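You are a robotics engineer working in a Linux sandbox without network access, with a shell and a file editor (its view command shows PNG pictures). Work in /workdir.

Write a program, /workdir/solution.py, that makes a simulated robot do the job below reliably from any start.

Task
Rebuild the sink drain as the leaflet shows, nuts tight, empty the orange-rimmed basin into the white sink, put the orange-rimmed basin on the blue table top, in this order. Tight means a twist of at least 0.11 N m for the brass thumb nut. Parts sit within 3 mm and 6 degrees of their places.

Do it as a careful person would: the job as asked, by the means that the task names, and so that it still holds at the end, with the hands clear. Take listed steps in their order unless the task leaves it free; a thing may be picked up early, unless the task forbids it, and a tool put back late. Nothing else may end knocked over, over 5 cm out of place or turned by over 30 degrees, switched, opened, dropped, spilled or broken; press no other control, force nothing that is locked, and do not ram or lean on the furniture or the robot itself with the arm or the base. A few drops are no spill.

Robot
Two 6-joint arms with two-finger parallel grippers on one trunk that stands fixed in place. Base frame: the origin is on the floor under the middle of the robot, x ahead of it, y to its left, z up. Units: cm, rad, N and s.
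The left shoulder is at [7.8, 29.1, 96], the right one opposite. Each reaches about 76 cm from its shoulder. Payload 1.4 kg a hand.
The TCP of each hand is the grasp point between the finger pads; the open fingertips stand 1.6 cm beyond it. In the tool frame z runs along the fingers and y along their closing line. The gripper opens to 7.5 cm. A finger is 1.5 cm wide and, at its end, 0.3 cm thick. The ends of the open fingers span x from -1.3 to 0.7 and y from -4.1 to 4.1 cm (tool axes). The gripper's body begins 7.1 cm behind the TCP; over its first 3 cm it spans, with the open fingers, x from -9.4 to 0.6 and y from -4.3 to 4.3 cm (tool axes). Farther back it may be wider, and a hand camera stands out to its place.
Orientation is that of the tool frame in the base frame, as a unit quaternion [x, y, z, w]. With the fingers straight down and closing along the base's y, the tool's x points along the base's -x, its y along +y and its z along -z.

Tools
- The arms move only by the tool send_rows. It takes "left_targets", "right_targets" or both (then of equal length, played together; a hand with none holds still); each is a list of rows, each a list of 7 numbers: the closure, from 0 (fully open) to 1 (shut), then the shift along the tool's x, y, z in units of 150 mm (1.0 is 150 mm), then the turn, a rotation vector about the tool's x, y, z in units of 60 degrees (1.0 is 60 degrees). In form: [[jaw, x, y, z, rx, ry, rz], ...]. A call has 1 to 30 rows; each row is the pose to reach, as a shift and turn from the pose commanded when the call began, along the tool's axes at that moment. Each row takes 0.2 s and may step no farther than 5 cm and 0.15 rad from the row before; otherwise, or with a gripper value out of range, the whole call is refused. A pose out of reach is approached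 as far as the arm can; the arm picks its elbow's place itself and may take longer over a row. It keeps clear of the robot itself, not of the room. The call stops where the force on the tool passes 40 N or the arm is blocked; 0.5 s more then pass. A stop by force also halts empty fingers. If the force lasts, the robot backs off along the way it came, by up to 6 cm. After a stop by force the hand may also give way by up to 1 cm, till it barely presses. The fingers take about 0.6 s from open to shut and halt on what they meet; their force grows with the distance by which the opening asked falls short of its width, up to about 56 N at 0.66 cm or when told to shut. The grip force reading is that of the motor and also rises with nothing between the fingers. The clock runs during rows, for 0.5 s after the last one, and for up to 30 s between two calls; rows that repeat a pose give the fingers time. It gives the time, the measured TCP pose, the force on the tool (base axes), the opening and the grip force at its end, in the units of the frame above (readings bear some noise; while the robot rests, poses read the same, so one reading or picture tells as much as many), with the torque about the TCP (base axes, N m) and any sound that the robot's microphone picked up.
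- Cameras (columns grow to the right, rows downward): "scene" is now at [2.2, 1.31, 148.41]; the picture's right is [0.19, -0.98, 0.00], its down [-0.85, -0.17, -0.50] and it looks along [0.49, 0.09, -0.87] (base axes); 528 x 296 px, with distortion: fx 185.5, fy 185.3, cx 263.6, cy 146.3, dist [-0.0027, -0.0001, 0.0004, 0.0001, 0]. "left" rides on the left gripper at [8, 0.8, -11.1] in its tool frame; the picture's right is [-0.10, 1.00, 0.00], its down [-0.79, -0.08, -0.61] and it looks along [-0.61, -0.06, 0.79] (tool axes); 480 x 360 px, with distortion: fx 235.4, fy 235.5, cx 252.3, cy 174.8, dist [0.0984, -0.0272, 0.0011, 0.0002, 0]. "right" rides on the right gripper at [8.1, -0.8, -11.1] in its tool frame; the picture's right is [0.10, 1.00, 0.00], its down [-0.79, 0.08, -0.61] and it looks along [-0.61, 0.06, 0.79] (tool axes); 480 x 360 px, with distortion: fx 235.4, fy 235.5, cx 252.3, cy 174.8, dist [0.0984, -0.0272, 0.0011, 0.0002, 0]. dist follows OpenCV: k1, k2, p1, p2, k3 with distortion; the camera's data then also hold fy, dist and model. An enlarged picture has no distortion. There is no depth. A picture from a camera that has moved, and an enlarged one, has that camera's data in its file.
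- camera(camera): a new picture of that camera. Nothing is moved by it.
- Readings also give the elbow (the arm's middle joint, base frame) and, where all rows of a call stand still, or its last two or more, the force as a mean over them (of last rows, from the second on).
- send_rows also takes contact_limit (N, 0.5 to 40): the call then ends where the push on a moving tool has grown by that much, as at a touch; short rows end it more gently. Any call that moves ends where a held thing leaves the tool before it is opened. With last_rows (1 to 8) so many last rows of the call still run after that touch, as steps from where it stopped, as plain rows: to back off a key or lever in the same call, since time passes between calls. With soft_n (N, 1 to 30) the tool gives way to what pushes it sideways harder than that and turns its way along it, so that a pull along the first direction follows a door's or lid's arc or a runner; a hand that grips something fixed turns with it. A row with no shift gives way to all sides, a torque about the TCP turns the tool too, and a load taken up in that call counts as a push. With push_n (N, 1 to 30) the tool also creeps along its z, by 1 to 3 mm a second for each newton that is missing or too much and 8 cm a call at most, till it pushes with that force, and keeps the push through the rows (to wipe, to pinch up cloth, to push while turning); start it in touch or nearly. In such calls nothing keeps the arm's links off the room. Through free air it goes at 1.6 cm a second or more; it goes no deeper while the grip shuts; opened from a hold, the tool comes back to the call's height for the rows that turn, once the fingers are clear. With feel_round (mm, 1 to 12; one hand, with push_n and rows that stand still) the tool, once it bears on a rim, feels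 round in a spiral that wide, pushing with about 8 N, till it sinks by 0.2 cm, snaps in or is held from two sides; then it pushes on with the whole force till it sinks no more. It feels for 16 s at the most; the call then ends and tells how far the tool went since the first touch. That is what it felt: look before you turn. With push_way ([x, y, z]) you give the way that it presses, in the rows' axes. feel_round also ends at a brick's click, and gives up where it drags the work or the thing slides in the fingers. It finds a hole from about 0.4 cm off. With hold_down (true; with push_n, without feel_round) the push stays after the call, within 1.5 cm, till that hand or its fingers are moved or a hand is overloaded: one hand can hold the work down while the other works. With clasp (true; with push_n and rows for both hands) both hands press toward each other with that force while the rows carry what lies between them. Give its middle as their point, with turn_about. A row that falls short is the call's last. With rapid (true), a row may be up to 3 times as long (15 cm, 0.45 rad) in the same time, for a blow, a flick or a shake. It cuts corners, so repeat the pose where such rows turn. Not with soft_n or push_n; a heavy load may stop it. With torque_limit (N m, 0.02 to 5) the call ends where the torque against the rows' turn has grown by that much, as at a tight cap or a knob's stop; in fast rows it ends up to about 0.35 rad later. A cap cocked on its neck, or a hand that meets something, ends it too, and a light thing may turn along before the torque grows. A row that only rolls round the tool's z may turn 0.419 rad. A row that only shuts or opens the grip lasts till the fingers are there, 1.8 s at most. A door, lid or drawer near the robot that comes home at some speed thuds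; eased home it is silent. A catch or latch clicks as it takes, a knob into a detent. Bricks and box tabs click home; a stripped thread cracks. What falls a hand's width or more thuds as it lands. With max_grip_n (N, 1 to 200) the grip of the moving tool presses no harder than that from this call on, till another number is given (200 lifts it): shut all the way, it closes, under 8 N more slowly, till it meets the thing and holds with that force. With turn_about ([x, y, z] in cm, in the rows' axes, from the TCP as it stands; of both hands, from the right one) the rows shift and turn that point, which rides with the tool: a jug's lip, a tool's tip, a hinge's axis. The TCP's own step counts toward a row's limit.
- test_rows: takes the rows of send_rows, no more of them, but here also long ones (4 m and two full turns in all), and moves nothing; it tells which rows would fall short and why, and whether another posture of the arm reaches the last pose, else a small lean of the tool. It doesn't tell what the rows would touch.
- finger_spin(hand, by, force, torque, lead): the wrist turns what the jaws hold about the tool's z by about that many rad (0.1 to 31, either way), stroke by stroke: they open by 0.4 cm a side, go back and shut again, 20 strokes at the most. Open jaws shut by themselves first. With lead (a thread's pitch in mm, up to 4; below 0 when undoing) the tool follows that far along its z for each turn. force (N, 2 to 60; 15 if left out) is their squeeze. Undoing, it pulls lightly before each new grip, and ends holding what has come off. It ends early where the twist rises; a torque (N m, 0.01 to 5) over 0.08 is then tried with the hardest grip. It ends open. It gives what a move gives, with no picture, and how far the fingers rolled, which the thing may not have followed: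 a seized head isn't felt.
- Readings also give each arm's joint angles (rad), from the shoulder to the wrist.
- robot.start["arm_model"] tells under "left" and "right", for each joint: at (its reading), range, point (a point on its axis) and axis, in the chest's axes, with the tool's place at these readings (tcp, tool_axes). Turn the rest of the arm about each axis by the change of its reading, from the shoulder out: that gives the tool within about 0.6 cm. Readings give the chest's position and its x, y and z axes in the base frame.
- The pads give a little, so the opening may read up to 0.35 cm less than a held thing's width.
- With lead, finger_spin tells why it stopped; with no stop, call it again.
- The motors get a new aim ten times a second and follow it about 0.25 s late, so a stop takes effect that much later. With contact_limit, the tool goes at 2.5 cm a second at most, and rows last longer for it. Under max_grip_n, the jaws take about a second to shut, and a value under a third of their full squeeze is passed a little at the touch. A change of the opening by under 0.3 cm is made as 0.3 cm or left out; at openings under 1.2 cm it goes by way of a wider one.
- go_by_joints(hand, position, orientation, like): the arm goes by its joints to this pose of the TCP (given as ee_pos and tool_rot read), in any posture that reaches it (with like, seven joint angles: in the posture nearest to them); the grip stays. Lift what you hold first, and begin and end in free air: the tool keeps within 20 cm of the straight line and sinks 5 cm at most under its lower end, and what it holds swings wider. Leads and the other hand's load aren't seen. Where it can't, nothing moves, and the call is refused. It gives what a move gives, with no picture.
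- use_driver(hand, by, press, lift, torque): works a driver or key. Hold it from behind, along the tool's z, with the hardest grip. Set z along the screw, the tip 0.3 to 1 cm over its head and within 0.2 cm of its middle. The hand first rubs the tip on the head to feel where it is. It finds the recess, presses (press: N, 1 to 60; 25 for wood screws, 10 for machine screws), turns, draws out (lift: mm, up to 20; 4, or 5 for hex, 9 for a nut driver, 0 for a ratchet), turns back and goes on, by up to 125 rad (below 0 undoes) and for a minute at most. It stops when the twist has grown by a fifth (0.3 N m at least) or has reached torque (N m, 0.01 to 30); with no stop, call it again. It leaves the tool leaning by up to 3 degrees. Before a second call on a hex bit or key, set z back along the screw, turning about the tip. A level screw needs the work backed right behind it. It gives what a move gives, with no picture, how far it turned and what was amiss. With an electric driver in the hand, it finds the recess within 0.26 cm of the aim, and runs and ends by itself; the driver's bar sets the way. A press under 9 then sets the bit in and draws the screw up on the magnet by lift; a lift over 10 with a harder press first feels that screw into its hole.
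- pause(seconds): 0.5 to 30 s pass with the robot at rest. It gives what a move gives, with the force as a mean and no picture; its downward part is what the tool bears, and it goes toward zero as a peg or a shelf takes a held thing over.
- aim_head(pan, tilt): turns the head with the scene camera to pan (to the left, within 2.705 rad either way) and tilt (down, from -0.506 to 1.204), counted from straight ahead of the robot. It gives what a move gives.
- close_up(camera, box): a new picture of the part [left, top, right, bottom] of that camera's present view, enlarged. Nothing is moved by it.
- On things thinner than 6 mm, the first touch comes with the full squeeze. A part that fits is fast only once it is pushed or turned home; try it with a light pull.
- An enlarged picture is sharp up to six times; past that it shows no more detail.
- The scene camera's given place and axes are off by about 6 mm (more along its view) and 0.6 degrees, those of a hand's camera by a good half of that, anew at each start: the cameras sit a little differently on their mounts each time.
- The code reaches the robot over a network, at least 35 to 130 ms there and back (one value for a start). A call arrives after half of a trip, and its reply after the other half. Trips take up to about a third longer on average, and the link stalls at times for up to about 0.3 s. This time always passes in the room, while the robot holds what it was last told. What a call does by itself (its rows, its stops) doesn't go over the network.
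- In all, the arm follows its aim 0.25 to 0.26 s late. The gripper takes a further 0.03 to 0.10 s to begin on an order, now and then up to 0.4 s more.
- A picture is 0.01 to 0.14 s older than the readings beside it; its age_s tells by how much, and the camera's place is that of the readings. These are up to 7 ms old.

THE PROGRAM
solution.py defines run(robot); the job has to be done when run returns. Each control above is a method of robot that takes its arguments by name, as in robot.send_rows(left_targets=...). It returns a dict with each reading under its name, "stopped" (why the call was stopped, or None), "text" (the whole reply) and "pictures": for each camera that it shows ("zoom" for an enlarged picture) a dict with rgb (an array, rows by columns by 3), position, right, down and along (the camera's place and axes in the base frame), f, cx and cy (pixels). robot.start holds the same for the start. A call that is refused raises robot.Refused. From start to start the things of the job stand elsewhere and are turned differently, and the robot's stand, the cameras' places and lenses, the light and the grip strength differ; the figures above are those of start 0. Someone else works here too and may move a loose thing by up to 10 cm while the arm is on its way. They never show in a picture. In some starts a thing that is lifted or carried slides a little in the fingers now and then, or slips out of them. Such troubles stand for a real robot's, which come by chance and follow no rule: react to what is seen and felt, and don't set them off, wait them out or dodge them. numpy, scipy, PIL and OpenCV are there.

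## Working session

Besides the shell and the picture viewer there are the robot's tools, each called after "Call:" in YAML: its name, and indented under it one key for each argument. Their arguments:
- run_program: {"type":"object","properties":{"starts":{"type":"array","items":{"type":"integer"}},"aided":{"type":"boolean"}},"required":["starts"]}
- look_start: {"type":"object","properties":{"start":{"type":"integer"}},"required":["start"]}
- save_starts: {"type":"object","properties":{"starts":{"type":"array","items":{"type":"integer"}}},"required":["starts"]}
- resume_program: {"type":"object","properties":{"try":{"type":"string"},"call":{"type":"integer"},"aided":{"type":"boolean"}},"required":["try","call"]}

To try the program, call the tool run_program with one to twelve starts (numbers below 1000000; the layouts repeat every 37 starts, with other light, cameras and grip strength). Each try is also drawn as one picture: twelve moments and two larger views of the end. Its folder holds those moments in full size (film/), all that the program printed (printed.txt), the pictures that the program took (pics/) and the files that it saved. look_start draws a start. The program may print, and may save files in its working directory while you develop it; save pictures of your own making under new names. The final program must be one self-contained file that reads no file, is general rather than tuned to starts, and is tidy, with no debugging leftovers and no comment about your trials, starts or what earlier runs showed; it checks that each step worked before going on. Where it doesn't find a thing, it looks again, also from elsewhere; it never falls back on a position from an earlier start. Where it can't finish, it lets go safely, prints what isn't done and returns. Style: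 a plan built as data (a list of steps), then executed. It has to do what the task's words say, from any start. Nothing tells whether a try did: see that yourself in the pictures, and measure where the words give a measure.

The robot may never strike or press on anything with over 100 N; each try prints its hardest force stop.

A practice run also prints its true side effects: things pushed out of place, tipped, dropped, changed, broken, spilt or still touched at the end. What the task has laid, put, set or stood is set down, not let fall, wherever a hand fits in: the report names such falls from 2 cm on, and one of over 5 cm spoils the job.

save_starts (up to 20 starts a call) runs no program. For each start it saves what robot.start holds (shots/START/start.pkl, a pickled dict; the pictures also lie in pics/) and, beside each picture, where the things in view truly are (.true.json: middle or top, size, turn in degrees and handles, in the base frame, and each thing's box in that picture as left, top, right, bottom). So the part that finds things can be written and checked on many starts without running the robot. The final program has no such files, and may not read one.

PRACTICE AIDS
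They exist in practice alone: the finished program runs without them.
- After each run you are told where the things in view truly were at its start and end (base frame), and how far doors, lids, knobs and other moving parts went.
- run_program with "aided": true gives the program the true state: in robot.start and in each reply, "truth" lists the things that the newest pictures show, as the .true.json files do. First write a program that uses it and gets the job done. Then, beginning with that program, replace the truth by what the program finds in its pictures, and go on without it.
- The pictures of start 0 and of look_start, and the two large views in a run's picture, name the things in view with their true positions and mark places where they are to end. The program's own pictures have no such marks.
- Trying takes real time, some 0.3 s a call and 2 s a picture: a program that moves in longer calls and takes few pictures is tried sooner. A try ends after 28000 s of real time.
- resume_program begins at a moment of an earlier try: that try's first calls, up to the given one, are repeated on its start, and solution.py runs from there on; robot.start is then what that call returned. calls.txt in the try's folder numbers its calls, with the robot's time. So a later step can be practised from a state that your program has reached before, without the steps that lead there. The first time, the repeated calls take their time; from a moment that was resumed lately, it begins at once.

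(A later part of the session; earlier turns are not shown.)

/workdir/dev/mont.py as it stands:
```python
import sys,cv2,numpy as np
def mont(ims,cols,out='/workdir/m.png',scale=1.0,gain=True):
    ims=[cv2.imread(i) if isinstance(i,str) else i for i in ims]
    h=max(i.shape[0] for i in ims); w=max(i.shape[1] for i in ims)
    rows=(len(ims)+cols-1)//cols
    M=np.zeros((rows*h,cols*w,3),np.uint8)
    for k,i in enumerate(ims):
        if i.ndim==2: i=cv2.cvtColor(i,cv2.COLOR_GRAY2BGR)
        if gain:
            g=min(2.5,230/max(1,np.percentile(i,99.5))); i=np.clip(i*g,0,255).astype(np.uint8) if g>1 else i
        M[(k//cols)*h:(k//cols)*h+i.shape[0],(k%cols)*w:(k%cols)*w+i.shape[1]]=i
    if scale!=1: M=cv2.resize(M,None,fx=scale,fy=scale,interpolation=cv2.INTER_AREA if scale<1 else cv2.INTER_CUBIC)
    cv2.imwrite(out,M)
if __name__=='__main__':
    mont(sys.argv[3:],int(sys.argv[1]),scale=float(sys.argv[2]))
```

View /workdir/m.png

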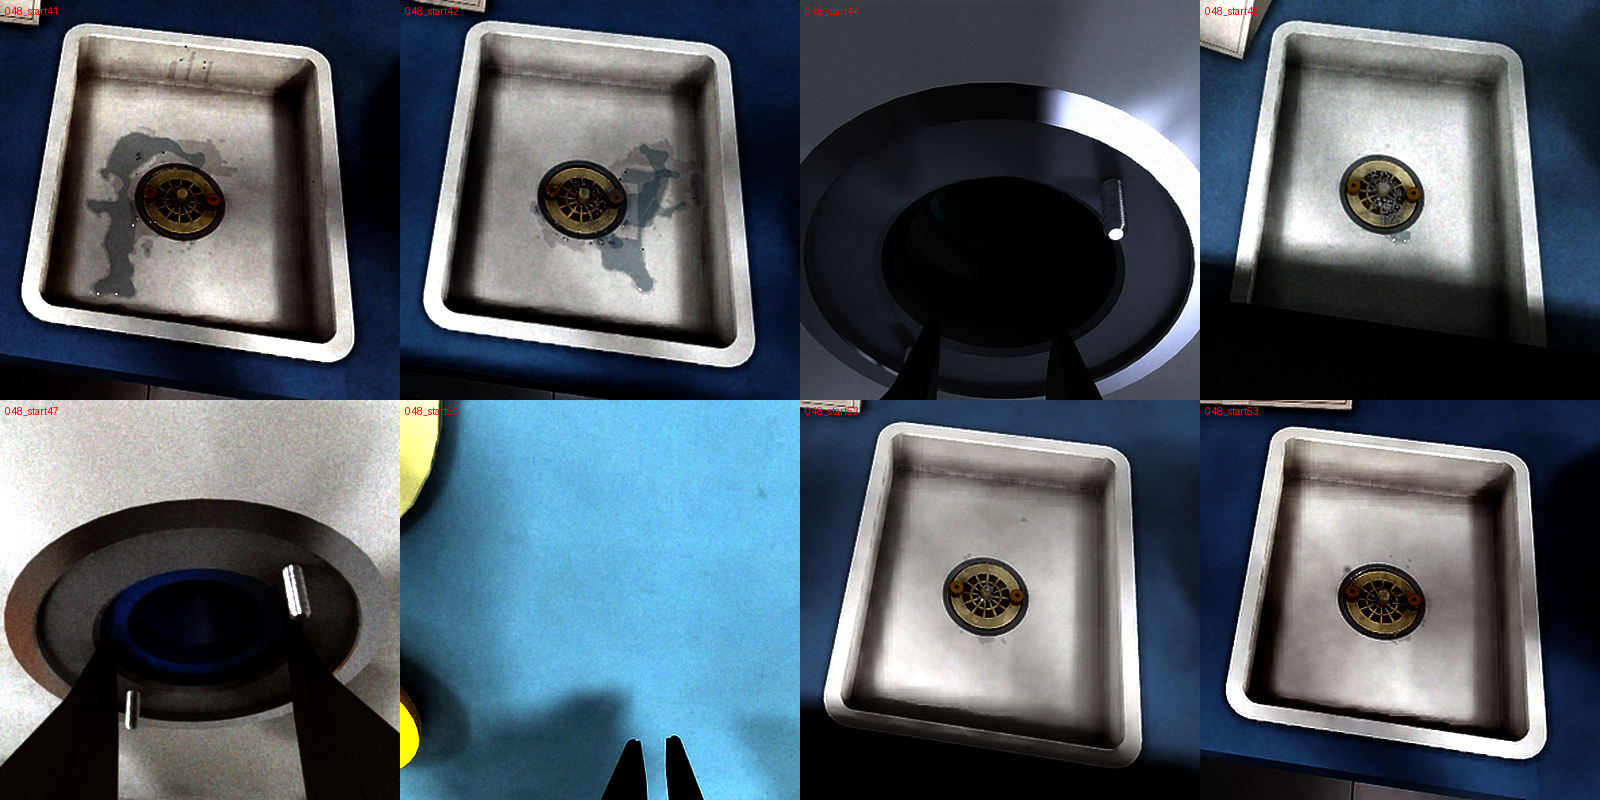

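```bash
cd /workdir/dev && cat src/c_hand.py
```

```text
# ------------------------------------------------------------------ an arm with its hand and camera

class Hand:
    """Moves one arm in true coordinates, and learns how these differ from its readings."""

    # joint zeros, shift of the whole arm, give under weight, camera's shift and turn
    SPREAD = np.r_[0.03, 0.03, 0.03, 0.06, 0.06, 0.08, [2.0] * 3, 0.002, 0.003, 0.01, 0.01, [0.4] * 3, [0.006] * 3]

    def __init__(self, link, name):
        self.link, self.name, self.side = link, name, SIDE[name]
        self.errors = np.zeros(len(self.SPREAD))
        self.mount = self.reading().inverse() @ View(link.first["pictures"][name]).read
        self.white = None
        self.sightings = []
        self.tip_in_camera = None
        self.closure = float(np.clip(1 - self.gap / FULL_GAP, 0, 1))
        self.load = self.held = None            # what it holds, and that thing's pose in the tool frame
        self.failed = []                        # poses at which the work on the present part went wrong
        self.command = self.aim = self.reading()
        self.goal = self.pose()
        self.lag = np.zeros(3)                  # added to the commanded place, to make up for friction

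    # ---- readings and the model

    def reading(self):
        last = self.link.last
        return Pose(last[self.name + "_ee_pos"], Rotation.from_quat(last[self.name + "_tool_rot"]).as_matrix())

    @property
    def gap(self):
        return float(self.link.last[self.name + "_finger_gap"])

    @property
    def grip_force(self):
        return float(self.link.last[self.name + "_grasp_force"])

    @property
    def force(self):
        return np.array(self.link.last[self.name + "_force"], float)

    def joints(self):
        return np.delete(np.array(self.link.last[self.name + "_joint angles"], float), 2)

    def joints_at(self, reading):
        """Joint angles for a pose near the present one, also where the elbow is nearly straight."""
        q = self.joints()
        for _ in range(4):
            points, axes, pose = chain(self.side, q)
            jacobian = np.vstack([np.cross(axes, pose.p - points).T, 20 * axes.T])
            miss = np.r_[reading.p - pose.p, 20 * turn_of(reading.R @ pose.R.T)]
            q = q + np.linalg.solve(jacobian.T @ jacobian + 0.01 * np.eye(6), jacobian.T @ miss)
        return q

    def joint_errors(self, moments, errors):
        return errors[:6] + np.r_[0, errors[9:13] * moments[1:5], 0]

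    def true_pose(self, q, errors=None, moments=None):
        errors = self.errors if errors is None else errors
        moments = weight_moments(self.side, q) if moments is None else moments
        return forward(self.side, q + self.joint_errors(moments, errors)).shifted(errors[6:9])

    def true_mount(self, errors=None):
        errors = self.errors if errors is None else errors
        return Pose(self.mount.p + errors[13:16], turn(errors[16:19]) @ self.mount.R)

    def pose(self):
        return self.true_pose(self.joints_at(self.reading()))

    def joints_for(self, pose):
        q = inverse(self.side, pose.shifted(-self.errors[6:9]))
        return None if q is None else q - self.joint_errors(weight_moments(self.side, q), self.errors)

    def room(self, pose):
        """Above 0 where the arm can take the pose; about 0.3 is ample."""
        q = self.joints_for(pose)
        room = joint_room(q)
        if room < -0.1 or pose.p[0] > 38:
            return room
        return min(room, (body_clearance(forward(self.side, q)) - 0.5) / 10)

    def bearing(self, point):
        """The heading from the arm's root to a point."""
        return float(np.arctan2(point[1] - 30.0 * self.side, point[0] - 6.0))

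    # ---- pictures and calibration

    def look(self, around=None, zoom=4.0):
        """A picture of the hand's camera; enlarged round some points, if given."""
        if around is None:
            view = View(self.link.picture(self.name), self.white)
        else:
            whole = View(self.link.first["pictures"][self.name])
            whole.camera = self.pose() @ self.true_mount()
            view = View(self.link.picture(self.name, whole.box_round(around, zoom)), self.white)
        view.joints = self.joints_at(view.read @ self.mount.inverse())
        view.solids = hand_solids(round(self.gap, 1))
        self.place(view)
        return view

    def place(self, view):
        view.tool = self.true_pose(view.joints)
        view.camera = view.tool @ self.true_mount()

    def find_tips(self):
        """Measure where the fingers' ends are for the camera, from two openings.  True if these agree."""
        seen = []
        for gap in (2.0, FULL_GAP):
            self.set_gap(gap, rows=3)
            view = self.look(self.pose()([[0.7, y, z] for y in (-4.8, 4.8) for z in (3.5, -1.0)]))
            for which in (-1, 1):
                end = finger_corner(view, which, self.gap)
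                if end is None:
                    return False
                seen.append((which, self.gap, (end - view.middle) / view.focal))

        def misses(x):
            ends = np.array([x[:3] + self.mount.R.T @ [0.7, which * (gap / 2 + x[3]), 0.0]
                             for which, gap, _ in seen])
            slant = np.array([[0, which * gap / 2 * x[4]] for which, gap, _ in seen])
            return np.r_[(ends[:, :2] + slant - ends[:, 2:] * [ray for *_, ray in seen]).ravel(), (x[3] - 0.3) * 0.1]

        found = least_squares(misses, np.r_[self.mount.inverse()(TIP), 0.3, 0.0])
        if np.abs(found.fun).max() > 0.04 or norm(self.mount(found.x[:3]) - TIP) > 1.6:
            return False
        self.tip_in_camera = found.x[:3]
        return True

    def note(self, view, drain, studs):
        """Keep a sighting of the drain, with the direction of its studs if they were seen."""
        unmodelled = np.diag([0.12, 0.12, 0.12, 0.006, 0.006]) ** 2
        covariance = np.linalg.inv(drain.weight / 4 + np.diag([1e-3, 1e-3, 1e-3, 1.0, 1.0])) + unmodelled
        whiten = np.diag([0.0] * 5 + [0.0 if studs is None else 100.0])
        whiten[:5, :5] = np.linalg.inv(np.linalg.cholesky(covariance))
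        seen = view.camera.inverse() @ drain.pose.with_yaw(0.0 if studs is None else studs - np.pi / 2)
        self.sightings.append((view.joints, weight_moments(self.side, view.joints), seen, whiten))

    def calibrate(self, drain):
        """Fit the arm's errors to all sightings so far."""
        home = inverse(self.side, Pose([35.0, 15.0 * self.side, 85.0], FINGERS_DOWN))
        home_moments, home_place = weight_moments(self.side, home), forward(self.side, home).p

        def misses(x):
            errors = x * self.SPREAD
            mount = self.true_mount(errors)
            out = [x, (self.true_pose(home, errors, home_moments).p - home_place) / [1.6, 1.6, 0.6]]
            if self.tip_in_camera is not None:
                out.append((mount(self.tip_in_camera) - TIP) / 0.01)
            for q, moments, seen, whiten in self.sightings:
                thing = self.true_pose(q, errors, moments) @ mount @ seen
                out.append(whiten @ np.r_[thing.p - drain, -thing.axis[1], thing.axis[0], thing.yaw])
            return np.concatenate(out)

        self.errors = least_squares(misses, self.errors / self.SPREAD, loss="soft_l1", f_scale=2.0,
                                    max_nfev=15).x * self.SPREAD
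        self.goal = self.pose()

    # ---- moving

    def send(self, readings, **options):
        """Send poses, given as they should read, to the arm.  True if none was cut short."""
        commands = [self.command]
        for self.aim in readings:
            commands += commands[-1].steps_to(self.aim.shifted(self.lag), 4.8, 0.145)
        for first in range(1, len(commands), 30):
            steps = [self.command.inverse() @ command for command in commands[first:first + 30]]
            rows = [[self.closure] + np.r_[step.p / 15, turn_of(step.R) * 3 / np.pi].tolist() for step in steps]
            reply = self.link.call("send_rows", **{self.name + "_targets": rows}, **options)
            if reply["stopped"] or "out of reach" in reply["text"]:
                self.command = self.aim = self.reading()
                self.goal, self.lag = self.pose(), np.zeros(3)
                return False
            self.command = commands[first + len(steps) - 1]
        return True

    def reading_for(self, pose):
        q = self.joints_for(pose)
        if q is None:
            raise Trouble("a pose is out of the %s arm's reach" % self.name)
        return forward(self.side, q)

    def follow(self, poses, speed=12.0, rest=0, **options):
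        """Go through true poses on straight lines, at speed cm/s."""
        readings = [self.aim]
        for pose in poses:
            readings += readings[-1].steps_to(self.reading_for(pose), 0.2 * speed, min(0.13, 0.015 * speed))
        self.goal = poses[-1]
        return self.send(readings[1:] + readings[-1:] * rest, **options)

    def move(self, pose, speed=12.0, rest=0, **options):
        return self.follow([pose], speed, rest, **options)

    def way_to(self, pose):
        """The poses that the hand passes when all joints turn evenly to a pose."""
        start, end = self.joints_at(self.aim), self.joints_for(pose)
        if joint_room(end) < -0.05:
            raise Trouble("a pose is out of the %s arm's reach" % self.name)
        count = int(max(np.abs(end - start).max() / 0.08, norm(pose.p - self.goal.p) / 2.5)) + 1
        return [self.true_pose(start + (end - start) * k / count) for k in range(1, count)] + [pose]

    def creep(self, pose, point=TIP, gain=(0.5, 0.5, 0.5)):
        """A short step to a pose; what a point of the hand then falls short goes into the next command."""
        if not self.move(pose, 2.5):
            raise Trouble("the %s hand was stopped" % self.name)
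        miss = pose(point) - self.pose()(point)
        self.lag += np.clip(miss, -0.6, 0.6) * gain
        return miss

    def ask_gap(self, gap):
        """Give the fingers a new opening with the next move."""
        self.closure = float(np.clip(1 - gap / FULL_GAP, 0, 1))

    def set_gap(self, gap, rows=2, **options):
        self.ask_gap(gap)
        return self.send([self.aim] * rows, **options)

    def holds(self):
        """Whether something keeps the fingers from the opening that was asked for."""
        return self.load is not None and abs(self.gap - FULL_GAP * (1 - self.closure)) > 0.17


class Link:
    """The robot, with its latest readings."""

    def __init__(self, robot):
        self.robot, self.first, self.last = robot, robot.start, robot.start

    def call(self, control, **arguments):
        try:
            reply = getattr(self.robot, control)(**arguments)
        except self.robot.Refused as refusal:
            raise Trouble("%s was refused: %s" % (control, refusal)) from None
        if "left_ee_pos" in reply:
            self.last = reply
        return reply

    def picture(self, camera, box=None):
        if box is None:
            return self.call("camera", camera=camera)["pictures"][camera]
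        return self.call("close_up", camera=camera, box=box)["pictures"]["zoom"]
```

```bash
cd /workdir/dev && python3 mm.py 3 1.0 48.42:79,80,81,82 48.41:83,84; cat mm.py; cat ana.py | head -60
```

```text
# mm.py cols scale RUN.START:i,j ...
from ana import *
ims=[]
for a in sys.argv[3:]:
    r,idx=a.split(':'); R=Run(r)
    for i in map(int,idx.split(',')):
        F=[f for f in R.fits if f['view']['index']==i]
        if F:
            v=R.view(F[-1]['view']); im=show(v); best={}
            for f in F:
                if f['kind'] not in best or f['support']>best[f['kind']]['support']: best[f['kind']]=f
            for f in best.values(): draw(R.view(f['view']),f['kind'],unpack(f['pose']),im,None,(0,0,255) if f['support']>.6 else (255,0,255))
        else: im=show(View(R.pic(i)))
        cv2.putText(im,'%s:%d'%(r,i),(3,22),0,0.7,(0,255,0),2); ims.append(im)
mont(ims,int(sys.argv[1]),scale=float(sys.argv[2]),gain=False)
from prog import *
import pickle,glob,json,sys,os
from mont import mont
np.set_printoptions(precision=2,suppress=True,linewidth=200)
def unpack(x): return Pose(x[1],x[2]) if isinstance(x,tuple) and len(x)==3 and isinstance(x[0],str) else x
def rundir(d):
    a=str(d).split('.'); return glob.glob('/workdir/runs/%03d_start%s'%(int(a[0]),a[1] if len(a)>1 else '*'))[0]
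class Run:
    def __init__(s,d=-1):
        s.dir=rundir(d)
        s.__dict__.update(pickle.load(open(s.dir+'/log.pkl','rb'))); s.pics=sorted(glob.glob(s.dir+'/pics/*.png'),key=lambda f:int(os.path.basename(f).split('_')[0]))
        s.off=len(s.pics)-getattr(s,'npic',len(s.pics))
    def bgr(s,i): return cv2.imread(s.pics[i+s.off])
    def pic(s,i):
        p=json.load(open(s.pics[i+s.off][:-4]+'.json')); p['rgb']=s.bgr(i)[:,:,::-1]; return p
    def view(s,m):
        v=View(s.pic(m['index']),m['white']); v.__dict__.update({k:unpack(x) for k,x in m.items()}); return v
def show(v): return (255*(v.image[:,:,::-1]/max(.6,np.percentile(v.image,99))).clip(0,1)**.8).astype(np.uint8)
def draw(v,kind,pose,im=None,rims=None,col=(0,0,255)):
    im=show(v) if im is None else im
    P=pose(outline(kind,pose,v.camera.p)[0])
    for u in v.pixels(P[v.sees(P)]): cv2.circle(im,tuple(np.int32(u*16).tolist()),10,col,-1,cv2.LINE_AA,4)
    return im
def pics(R,idx,cols=4,scale=0.7):
    ims=[]
    for i in idx:
        F=[f for f in R.fits if f['view']['index']==i]
        if F:
            v=R.view(F[-1]['view']); im=show(v); last={f['kind']:f for f in F}
            for f in last.values(): draw(R.view(f['view']),f['kind'],unpack(f['pose']),im,f['rims'] and [Rim(*r) for r in f['rims']],(0,0,255) if f['support']>.6 else (255,0,255))
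        else: im=show(View(R.pic(i)))
        cv2.putText(im,str(i),(3,22),0,0.8,(0,255,0),2); ims.append(im)
    mont(ims,cols,scale=scale,gain=False)
if __name__=='__main__':
    pics(Run(sys.argv[1]),eval('np.r_[%s]'%sys.argv[2]),int(sys.argv[3]) if len(sys.argv)>3 else 4,float(sys.argv[4]) if len(sys.argv)>4 else 0.7)
```

View /workdir/m.png

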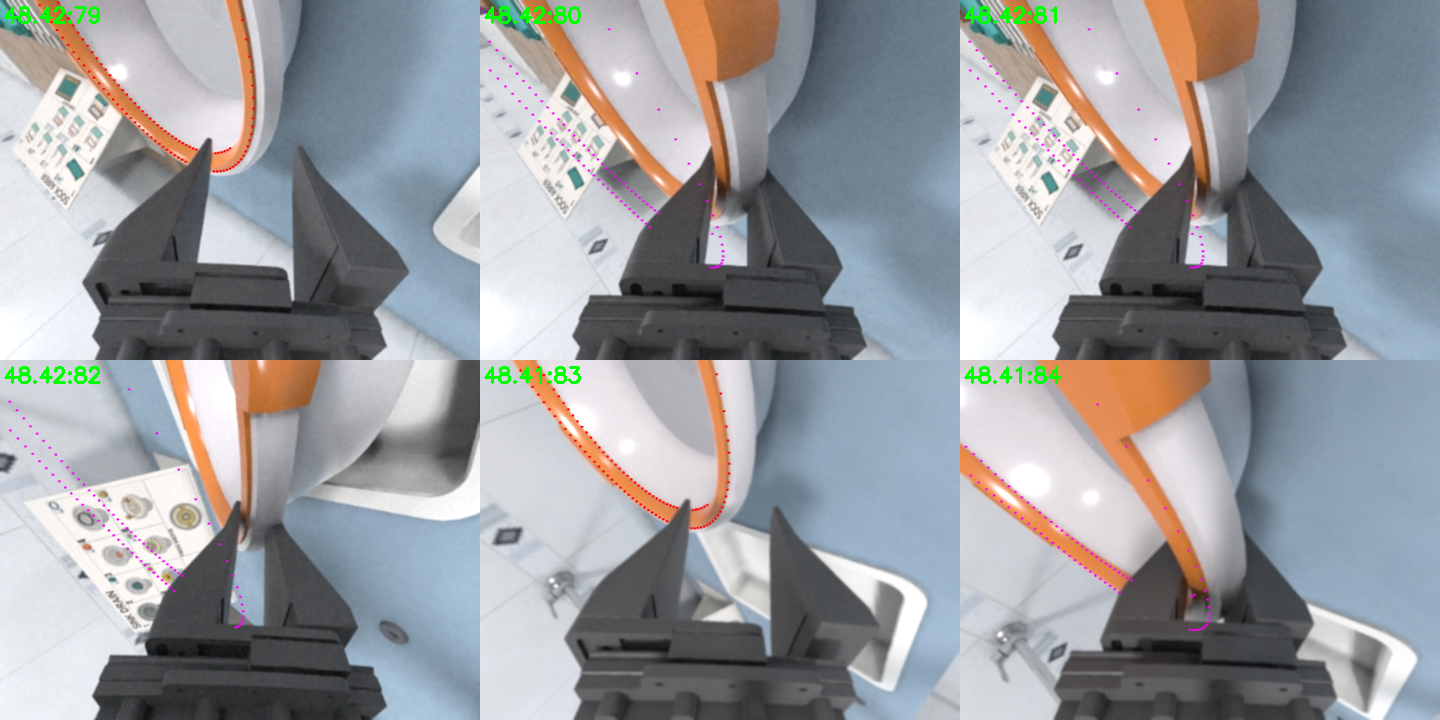

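```bash
cd /workdir/runs && grep -H -A1 "blocked" 0[2-4]*/lines.txt 0[2-4]*/printed.txt 2>/dev/null | cut -c1-260 | grep -v "^--" | awk '!s[$0]++' | grep -v "048_start47" | tail -50; sed -n 500,508p 048_start41/calls.txt | cut -c1-600
```

```text
030_start2/lines.txt:[56 97s p15]   >> send_rows stopped in row 6 (right hand): the arm was blocked; the commanded pose is now the measured one
030_start2/lines.txt-[56 97s p15] bear False miss [2.3  1.66 2.9 ] 0.146 sag [-0.   -0.03 -0.05 -0.16 -0.02  0.04] F [-0. -1. -4.] gap 1.87 held [42.39  1.17 75.37] ax[6.3 5.2] basin[44.2  3.4 81.2] y-19.0 t6
030_start2/lines.txt:[57 100s p15]   >> send_rows stopped in row 7 (right hand): the arm was blocked; the commanded pose is now the measured one
030_start2/lines.txt-[57 100s p15] bear False miss [2.13 1.74 2.65] 0.128 sag [-0.   -0.03 -0.05 -0.16 -0.02  0.04] F [-1.  1. -6.] gap 1.89 held [42.77  1.13 75.8 ] ax[5.8 4.4] basin[44.2  3.2 81.2] y-19.0 t7
030_start2/lines.txt:[59 102s p16]   >> send_rows stopped in row 7 (right hand): the arm was blocked; the commanded pose is now the measured one
030_start2/lines.txt-[59 102s p16] bear False miss [1.57 1.06 1.89] 0.085 sag [-0.   -0.03 -0.05 -0.16 -0.02  0.04] F [-2. -2. -7.] gap 1.89 held [41.11 -5.15 73.41] ax[9.5 5.7] basin[42.8 -2.9 78.8] y-20.0 t11
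030_start2/lines.txt:[60 104s p16]   >> send_rows stopped in row 5 (right hand): the arm was blocked; the commanded pose is now the measured one
030_start2/lines.txt-[60 104s p16] bear False miss [0.67 0.82 0.46] 0.031 sag [-0.   -0.03 -0.05 -0.16 -0.02  0.04] F [-1. -0. -8.] gap 1.89 held [42.44 -4.61 75.35] ax[6.7 4.8] basin[43.8 -2.5 80.7] y-19.0 t8
031_start18/lines.txt:[447 957s p83]   >> send_rows stopped in row 6 (right hand): the arm was blocked; the commanded pose is now the measured one
031_start18/lines.txt-[447 957s p83] bear False miss [2.46 3.09 3.41] 0.193 sag [-0.   -0.03 -0.04 -0.16 -0.04  0.04] F [ 1.  0. -3.] gap 1.91 held [32.39  3.08 74.4 ] ax[6.7 8.6] basin[32.6  3.6 79.4] y-22.0 t12
031_start18/lines.txt:[448 960s p83]   >> send_rows stopped in row 7 (right hand): the arm was blocked; the commanded pose is now the measured one
031_start18/lines.txt-[448 960s p83] bear False miss [2.55 2.45 2.93] 0.157 sag [-0.   -0.03 -0.04 -0.16 -0.04  0.04] F [-2. -2. -8.] gap 1.91 held [32.24  4.29 75.35] ax[5.7 6.6] basin[32.1  4.6 80.2] y-21.0 t11
031_start2/lines.txt:[54 93s p15]   >> send_rows stopped in row 6 (right hand): the arm was blocked; the commanded pose is now the measured one
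031_start2/lines.txt-[54 93s p15] bear False miss [4.18 2.2  4.05] 0.226 sag [-0.   -0.03 -0.04 -0.14 -0.06  0.04] F [ 0.  0. -4.] gap 1.89 held [40.22 -9.64 73.33] ax[11.   6.5] basin[42.3 -7.4 78.8] y-20.0 t13
031_start2/lines.txt:[58 101s p15]   >> send_rows stopped in row 6 (right hand): the arm was blocked; the commanded pose is now the measured one
031_start2/lines.txt-[58 101s p15] bear False miss [1.39 1.51 1.7 ] 0.127 sag [ 0.01  0.03 -0.02 -0.05  0.01  0.07] F [-1. -0. -2.] gap 1.85 held [43.55  6.18 76.94] ax[2.9 6.1] basin[44.8  8.6 82.8] y-18.0 t5
039_start0/lines.txt:[440 979s p78]   >> send_rows the right forearm leant on something, up to 10 N; stopped in row 2 (right hand): the arm was blocked (forearm on something outside); the commanded pose is now the measured one
039_start0/lines.txt-[440 979s p78] TROUBLE the right hand was stopped basin[ 51.3 -41.6  79.8] y-43.0 t0
039_start10/lines.txt:[252 503s p75]   >> send_rows the left forearm leant on something, up to 27 N; stopped in row 11 (left hand): the arm was blocked; the commanded pose is now the measured one
039_start10/lines.txt-      fit#111 p76 flange at [41.73  6.98 67.06] d [-0.05 -0.06  0.06] tilt [ 0.4 -0.2] sup 1.00 seen 0.86 err 0.10
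041_start1/lines.txt:[119 195s p30]   >> send_rows the right forearm leant on something, up to 47 N; hardest press of base, trunk or arm so far: 46 N; stopped in row 14 (right hand): the arm was blocked (forearm on something outside); the commanded pose is now
041_start1/lines.txt:[120 197s p30]   >> send_rows the right forearm leant on something, up to 43 N; hardest press of base, trunk or arm so far: 46 N; stopped in row 10 (right hand): the arm was blocked (forearm on something outside); the commanded pose is now
041_start1/lines.txt:[121 200s p30]   >> send_rows the right forearm leant on something, up to 42 N; hardest press of base, trunk or arm so far: 46 N; stopped in row 10 (right hand): the arm was blocked (forearm on something outside); the commanded pose is now
041_start1/lines.txt-[121 200s p30] TROUBLE the right arm did not get where it should ball[46.9 -5.  60.8] y-37.0 t3
041_start1/lines.txt:[125 216s p31]   >> send_rows the right forearm leant on something, up to 45 N; hardest press of base, trunk or arm so far: 46 N; stopped in row 12 (right hand): the arm was blocked (forearm on something outside); the commanded pose is now
041_start1/lines.txt:[126 218s p31]   >> send_rows the right forearm leant on something, up to 45 N; hardest press of base, trunk or arm so far: 46 N; stopped in row 11 (right hand): the arm was blocked (forearm on something outside); the commanded pose is now
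041_start1/lines.txt:[127 221s p31]   >> send_rows the right forearm leant on something, up to 43 N; hardest press of base, trunk or arm so far: 46 N; stopped in row 11 (right hand): the arm was blocked (forearm on something outside); the commanded pose is now
041_start1/lines.txt-[127 221s p31] TROUBLE the right arm did not get where it should ball[46.9 -5.  60.8] y-37.0 t3
041_start1/lines.txt:[131 237s p32]   >> send_rows the right forearm leant on something, up to 46 N; hardest press of base, trunk or arm so far: 46 N; stopped in row 13 (right hand): the arm was blocked (forearm on something outside); the commanded pose is now
041_start1/lines.txt:[132 240s p32]   >> send_rows the right forearm leant on something, up to 43 N; hardest press of base, trunk or arm so far: 46 N; stopped in row 10 (right hand): the arm was blocked (forearm on something outside); the commanded pose is now
041_start1/lines.txt:[133 242s p32]   >> send_rows the right forearm leant on something, up to 44 N; hardest press of base, trunk or arm so far: 46 N; stopped in row 10 (right hand): the arm was blocked (forearm on something outside); the commanded pose is now
041_start1/lines.txt-[133 242s p32] TROUBLE the right arm did not get where it should ball[46.9 -5.  60.8] y-37.0 t3
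041_start1/lines.txt:[137 258s p33]   >> send_rows the right forearm leant on something, up to 13 N; hardest press of base, trunk or arm so far: 46 N; stopped in row 8 (right hand): the arm was blocked; the commanded pose is now the measured one
041_start1/lines.txt:[138 261s p33]   >> send_rows the right forearm leant on something, up to 43 N; hardest press of base, trunk or arm so far: 46 N; stopped in row 13 (right hand): the arm was blocked (forearm on something outside); the commanded pose is now
041_start1/lines.txt:[139 263s p33]   >> send_rows the right forearm leant on something, up to 41 N; hardest press of base, trunk or arm so far: 46 N; stopped in row 9 (right hand): the arm was blocked (forearm on something outside); the commanded pose is now 
041_start1/lines.txt-[139 263s p33] TROUBLE the right arm did not get where it should ball[46.9 -5.  60.8] y-37.0 t3
041_start1/lines.txt:[143 279s p34]   >> send_rows the right forearm leant on something, up to 46 N; hardest press of base, trunk or arm so far: 46 N; stopped in row 13 (right hand): the arm was blocked (forearm on something outside); the commanded pose is now
041_start1/lines.txt:[144 282s p34]   >> send_rows the right forearm leant on something, up to 43 N; hardest press of base, trunk or arm so far: 46 N; stopped in row 10 (right hand): the arm was blocked (forearm on something outside); the commanded pose is now
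041_start1/lines.txt:[145 284s p34]   >> send_rows the right forearm leant on something, up to 42 N; hardest press of base, trunk or arm so far: 46 N; stopped in row 10 (right hand): the arm was blocked (forearm on something outside); the commanded pose is now
041_start1/lines.txt-[145 284s p34] TROUBLE the right arm did not get where it should ball[46.9 -5.  60.8] y-37.0 t3
041_start1/lines.txt:[149 300s p35]   >> send_rows the right forearm leant on something, up to 45 N; hardest press of base, trunk or arm so far: 46 N; stopped in row 12 (right hand): the arm was blocked (forearm on something outside); the commanded pose is now
041_start1/lines.txt:[150 303s p35]   >> send_rows the right forearm leant on something, up to 43 N; hardest press of base, trunk or arm so far: 46 N; stopped in row 10 (right hand): the arm was blocked (forearm on something outside); the commanded pose is now
041_start1/lines.txt:[151 305s p35]   >> send_rows the right forearm leant on something, up to 43 N; hardest press of base, trunk or arm so far: 46 N; stopped in row 10 (right hand): the arm was blocked (forearm on something outside); the commanded pose is now
041_start1/lines.txt-[151 305s p35] TROUBLE the right arm did not get where it should ball[46.9 -5.  60.8] y-37.0 t3
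041_start1/lines.txt:[155 321s p36]   >> send_rows the right forearm leant on something, up to 46 N; hardest press of base, trunk or arm so far: 46 N; stopped in row 13 (right hand): the arm was blocked (forearm on something outside); the commanded pose is now
041_start1/lines.txt:[156 324s p36]   >> send_rows the right forearm leant on something, up to 44 N; hardest press of base, trunk or arm so far: 46 N; stopped in row 11 (right hand): the arm was blocked (forearm on something outside); the commanded pose is now
041_start1/lines.txt:[157 326s p36]   >> send_rows the right forearm leant on something, up to 42 N; hardest press of base, trunk or arm so far: 46 N; stopped in row 10 (right hand): the arm was blocked (forearm on something outside); the commanded pose is now
041_start1/lines.txt-[157 326s p36] TROUBLE the right arm did not get where it should ball[46.9 -5.  60.8] y-37.0 t3
048_start41/lines.txt:[505 1092s p83]   >> send_rows stopped in row 5 (right hand): the arm was blocked; the commanded pose is now the measured one
048_start41/lines.txt-[505 1092s p83] carry False n5 miss [ 0.31 -0.11  0.21] 0.019 lag 7.8 F [ 1. -1. -0.] gap 1.90 w 4.2 held [ 53.89 -52.86  74.01] ax[ 1.  -0.5] basin[ 54.9 -51.8  80.6] y25.0 t5
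500 1084.1 s send_rows
501 1085.5 s send_rows
502 1087.0 s send_rows
503 1088.2 s send_rows
504 1089.7 s send_rows
505 1091.8 s send_rows
506 1093.4 s send_rows
507 1093.5 s camera
508 1094.9 s send_rows
```

```bash
cd /workdir/runs && grep -h "carry .* n5 " 04[0-8]*/lines.txt | awk '{print}' | grep "w 4.2" | cut -c1-140 | awk 'NR%2==1' | head -50; cat ../dev/dbg.py | head -80
```

```text
[439 921s p84] carry True n5 miss [-0.41  0.11 -0.21] 0.019 lag 6.0 F [ 1.  0. -8.] gap 1.84 w 4.2 held [ 46.67 -34.18  74.48] ax[-1.   0.3]
[498 1005s p90] carry True n5 miss [ 0.01  0.08 -0.04] 0.014 lag 3.7 F [-1. -1. -7.] gap 1.89 w 4.2 held [ 45.48 -32.85  74.49] ax[-0.8 -0.1
[471 1036s p84] carry True n5 miss [-0.38  0.06 -0.39] 0.024 lag 7.2 F [-0. -0. -6.] gap 1.92 w 4.2 held [ 55.71 -51.11  74.94] ax[-1.1  0.5
[449 991s p82] carry True n5 miss [ 0.12  0.21 -0.02] 0.021 lag 3.4 F [ 2.  0. -8.] gap 1.87 w 4.2 held [ 43.54 -53.22  74.61] ax[-0.2  0.9]
[511 1053s p92] carry True n5 miss [-0.17  0.1  -0.14] 0.008 lag 4.5 F [-2.  0. -6.] gap 1.85 w 4.2 held [ 46.97 -46.64  74.62] ax[0.1 0.3] 
[449 980s p88] carry True n5 miss [ 0.02  0.15 -0.  ] 0.010 lag 3.6 F [-2. -0. -6.] gap 1.88 w 4.2 held [ 39.52 -43.55  74.6 ] ax[-0.2  0.5]
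[668 1217s p100] carry True n5 miss [ 0.1  0.3 -0.1] 0.018 lag 3.9 F [-1.  0. -6.] gap 1.85 w 4.2 held [ 52.58 -49.58  74.75] ax[-0.1  1. ] 
[642 1218s p98] carry True n5 miss [-0.03  0.11 -0.07] 0.014 lag 3.5 F [ 0.  0. -6.] gap 1.91 w 4.2 held [ 50.8  -36.24  74.54] ax[-0.6  0.6
[735 1403s p104] carry True n5 miss [ 0.09  0.19 -0.17] 0.008 lag 4.1 F [-1. -0. -8.] gap 1.90 w 4.2 held [ 48.46 -50.27  74.48] ax[-0.   0.
[644 1191s p100] carry True n5 miss [-0.45  0.15 -0.29] 0.024 lag 6.7 F [ 1.  0. -5.] gap 1.90 w 4.2 held [ 46.83 -42.06  74.77] ax[-1.3  0.
[753 1394s p120] carry True n5 miss [ 0.13  0.21 -0.03] 0.008 lag 3.5 F [-0. -0. -7.] gap 1.84 w 4.2 held [ 39.38 -43.61  74.52] ax[0.1 0.4]
[488 1057s p90] carry True n5 miss [-0.4   0.18 -0.42] 0.017 lag 6.2 F [ 0. -0. -7.] gap 1.87 w 4.2 held [ 53.02 -43.65  74.82] ax[-0.9  0.2
[448 955s p82] carry True n5 miss [-0.03  0.06  0.  ] 0.016 lag 4.5 F [ 0. -1. -8.] gap 1.91 w 4.2 held [ 53.14 -36.36  74.44] ax[-0.7  0.5]
[465 1026s p82] carry True n5 miss [-0.18  0.19 -0.22] 0.011 lag 5.2 F [ 0.  0. -6.] gap 1.91 w 4.2 held [ 46.73 -47.75  74.73] ax[-0.6  0.1
[491 996s p86] carry True n5 miss [0.15 0.2  0.08] 0.017 lag 3.0 F [ 1.  0. -6.] gap 1.84 w 4.2 held [ 39.62 -34.23  74.48] ax[0.3 0.5] basi
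[514 1114s p91] carry True n5 miss [-0.35 -0.03 -0.2 ] 0.010 lag 6.5 F [-2.  0. -6.] gap 1.90 w 4.2 held [ 44.06 -48.01  74.81] ax[-0.5  0.2
[424 921s p82] carry True n5 miss [-0.07  0.11 -0.18] 0.018 lag 5.3 F [ 0. -0. -4.] gap 1.85 w 4.2 held [ 44.44 -35.88  74.68] ax[-0.9 -0.3]
[505 1092s p83] carry False n5 miss [ 0.31 -0.11  0.21] 0.019 lag 7.8 F [ 1. -1. -0.] gap 1.90 w 4.2 held [ 53.89 -52.86  74.01] ax[ 1.  -0.
[433 947s p79] carry True n5 miss [0.08 0.   0.13] 0.015 lag 3.5 F [-4. -0. -7.] gap 1.93 w 4.2 held [ 44.63 -52.38  74.59] ax[0.3 0.7] basi
[513 1044s p87] carry True n5 miss [-0.61  0.29 -0.38] 0.024 lag 6.2 F [-0. -0. -8.] gap 1.86 w 4.2 held [ 44.44 -51.41  74.91] ax[-1.2  0.5
[548 1140s p93] carry True n5 miss [-0.16  0.03 -0.21] 0.010 lag 4.6 F [ 2.  0. -6.] gap 1.91 w 4.2 held [ 40.17 -46.65  74.79] ax[-0.4  0.4
[516 1119s p85] carry True n5 miss [-0.35  0.38 -0.27] 0.015 lag 7.3 F [-1. -1. -4.] gap 1.85 w 4.2 held [ 51.14 -47.76  74.51] ax[-0.7  0.4

# ================= development wrapper (not part of the final program)
import pickle, time, traceback, copy
np.set_printoptions(precision=2, suppress=True, linewidth=220)
CALLS, FITS, NPIC, CHECK = [], [], [3], {}
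_call = Link.call
def call(self, control, **a):
    r = _call(self, control, **a)
    for p in r.get('pictures', {}).values():
        p['index'] = NPIC[0]; NPIC[0] += 1
    extra = [l for l in r['text'].split('\n') if not l.startswith(('left_', 'right_', 'chest', 'head', 'clock')) and 'joints allow' not in l and not (l.startswith('stops so far') and ';' not in l)] if 'left_ee_pos' in r else []
    CALLS.append((control, a, {k: v for k, v in r.items() if k not in ('pictures',)}))
    if extra: say('  >>', control, '; '.join(extra)[:260])
    return r
Link.call = call
def clock(): return next((c[2]['clock'] for c in CALLS[::-1] if 'clock' in c[2]), 0)
LINES = []
def say(*a, loud=False):
    line = '[%d %.0fs p%d] ' % (len(CALLS), clock(), NPIC[0] - 1) + ' '.join(str(x) if not isinstance(x, float) else '%.2f' % x for x in a)
    LINES.append(line)
    if loud or LOUD: print(line)
LOUD = False
_vinit = View.__init__
def vinit(self, picture, white=None):
    _vinit(self, picture, white); self.index = picture.get('index')
View.__init__ = vinit
_bal = View.balance
def bal(self, white): _bal(self, white); self.white = white
View.balance = bal
def pack(x):
    if isinstance(x, Pose): return ('Pose', x.p, x.R)
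    return x
def meta(view): return {k: pack(v) for k, v in view.__dict__.items() if k not in ('raw', 'image')}
_fit = fit
def fit(view, kind, guess, spread, tilt=0.02, mask=None, pivot=None, rims=None):
    f = _fit(view, kind, guess, spread, tilt, mask, pivot)
    FITS.append(dict(view=meta(view), kind=kind, guess=pack(guess), spread=spread, tilt=tilt, rims=rims and [tuple(r.__dict__.values()) for r in rims], pose=pack(f.pose), support=f.support, seen=f.seen, error=f.error, call=len(CALLS)))
    LINES.append('      fit#%d p%s %s at %s d %s tilt %s sup %.2f seen %.2f err %.2f' % (len(FITS) - 1, view.index, kind, f.pose.p, f.pose.p - guess.p, np.degrees(f.pose.axis[:2]).round(1), f.support, f.seen, f.error))
    return f
def truth(link):
    T = {}
    for t in CALLS[-1][2].get('truth', []) if CALLS else link.first.get('truth', []):
        n = t['name'].split()[-1]
        T[n + '2' if n in T else n] = t
    return T
def tr(link, n):
    t = truth(link).get(n)
    return None if t is None else (t['centre'], t['yaw'], t['tilt'])
def dump():
    pickle.dump(dict(calls=CALLS, fits=FITS, check=CHECK, npic=NPIC[0]), open('log.pkl', 'wb'))
    open('lines.txt', 'w').write('\n'.join(LINES) + '\n')
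import base64, zlib
def freeze(x, memo):
    if isinstance(x, Link): return ('@link',)
    if type(x).__module__ == Pose.__module__ and not isinstance(x, type):
        if id(x) in memo: return ('@ref', id(x))
        memo[id(x)] = x
        return ('@obj', id(x), type(x).__name__, {k: freeze(v, memo) for k, v in x.__dict__.items()})
    if isinstance(x, dict): return {k: freeze(v, memo) for k, v in x.items()}
    if isinstance(x, list): return [freeze(v, memo) for v in x]
    if isinstance(x, tuple): return ('@tuple', [freeze(v, memo) for v in x])
    return x
def thaw(x, link, memo):
    if isinstance(x, tuple):
        if x[0] == '@link': return link
        if x[0] == '@ref': return memo[x[1]]
        if x[0] == '@tuple': return tuple(thaw(v, link, memo) for v in x[1])
        o = memo[x[1]] = object.__new__(globals()[x[2]]); o.__dict__.update({k: thaw(v, link, memo) for k, v in x[3].items()}); return o
    if isinstance(x, dict): return {k: thaw(v, link, memo) for k, v in x.items()}
    if isinstance(x, list): return [thaw(v, link, memo) for v in x]
    return x
BASE = [0]
def checkpoint(name, site):
    CHECK[name] = dict(call=BASE[0] + len(CALLS), site=freeze(site, {}), last={k: v for k, v in site.link.last.items() if k not in ('pictures', 'text')},
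                       first={'pictures': {c: dict(p, rgb=np.zeros(p['rgb'].shape, np.uint8)) for c, p in site.link.first['pictures'].items()}})
    say('CHECK', name, 'call', BASE[0] + len(CALLS))
STATE = None
def resumed(robot):
    c = pickle.loads(zlib.decompress(base64.b64decode(STATE))); link = Link(robot); link.first = dict(c['first'], truth=robot.start.get('truth', []))
    link.last = robot.start if 'left_ee_pos' in robot.start else c['last']; BASE[0] = c['call']
```

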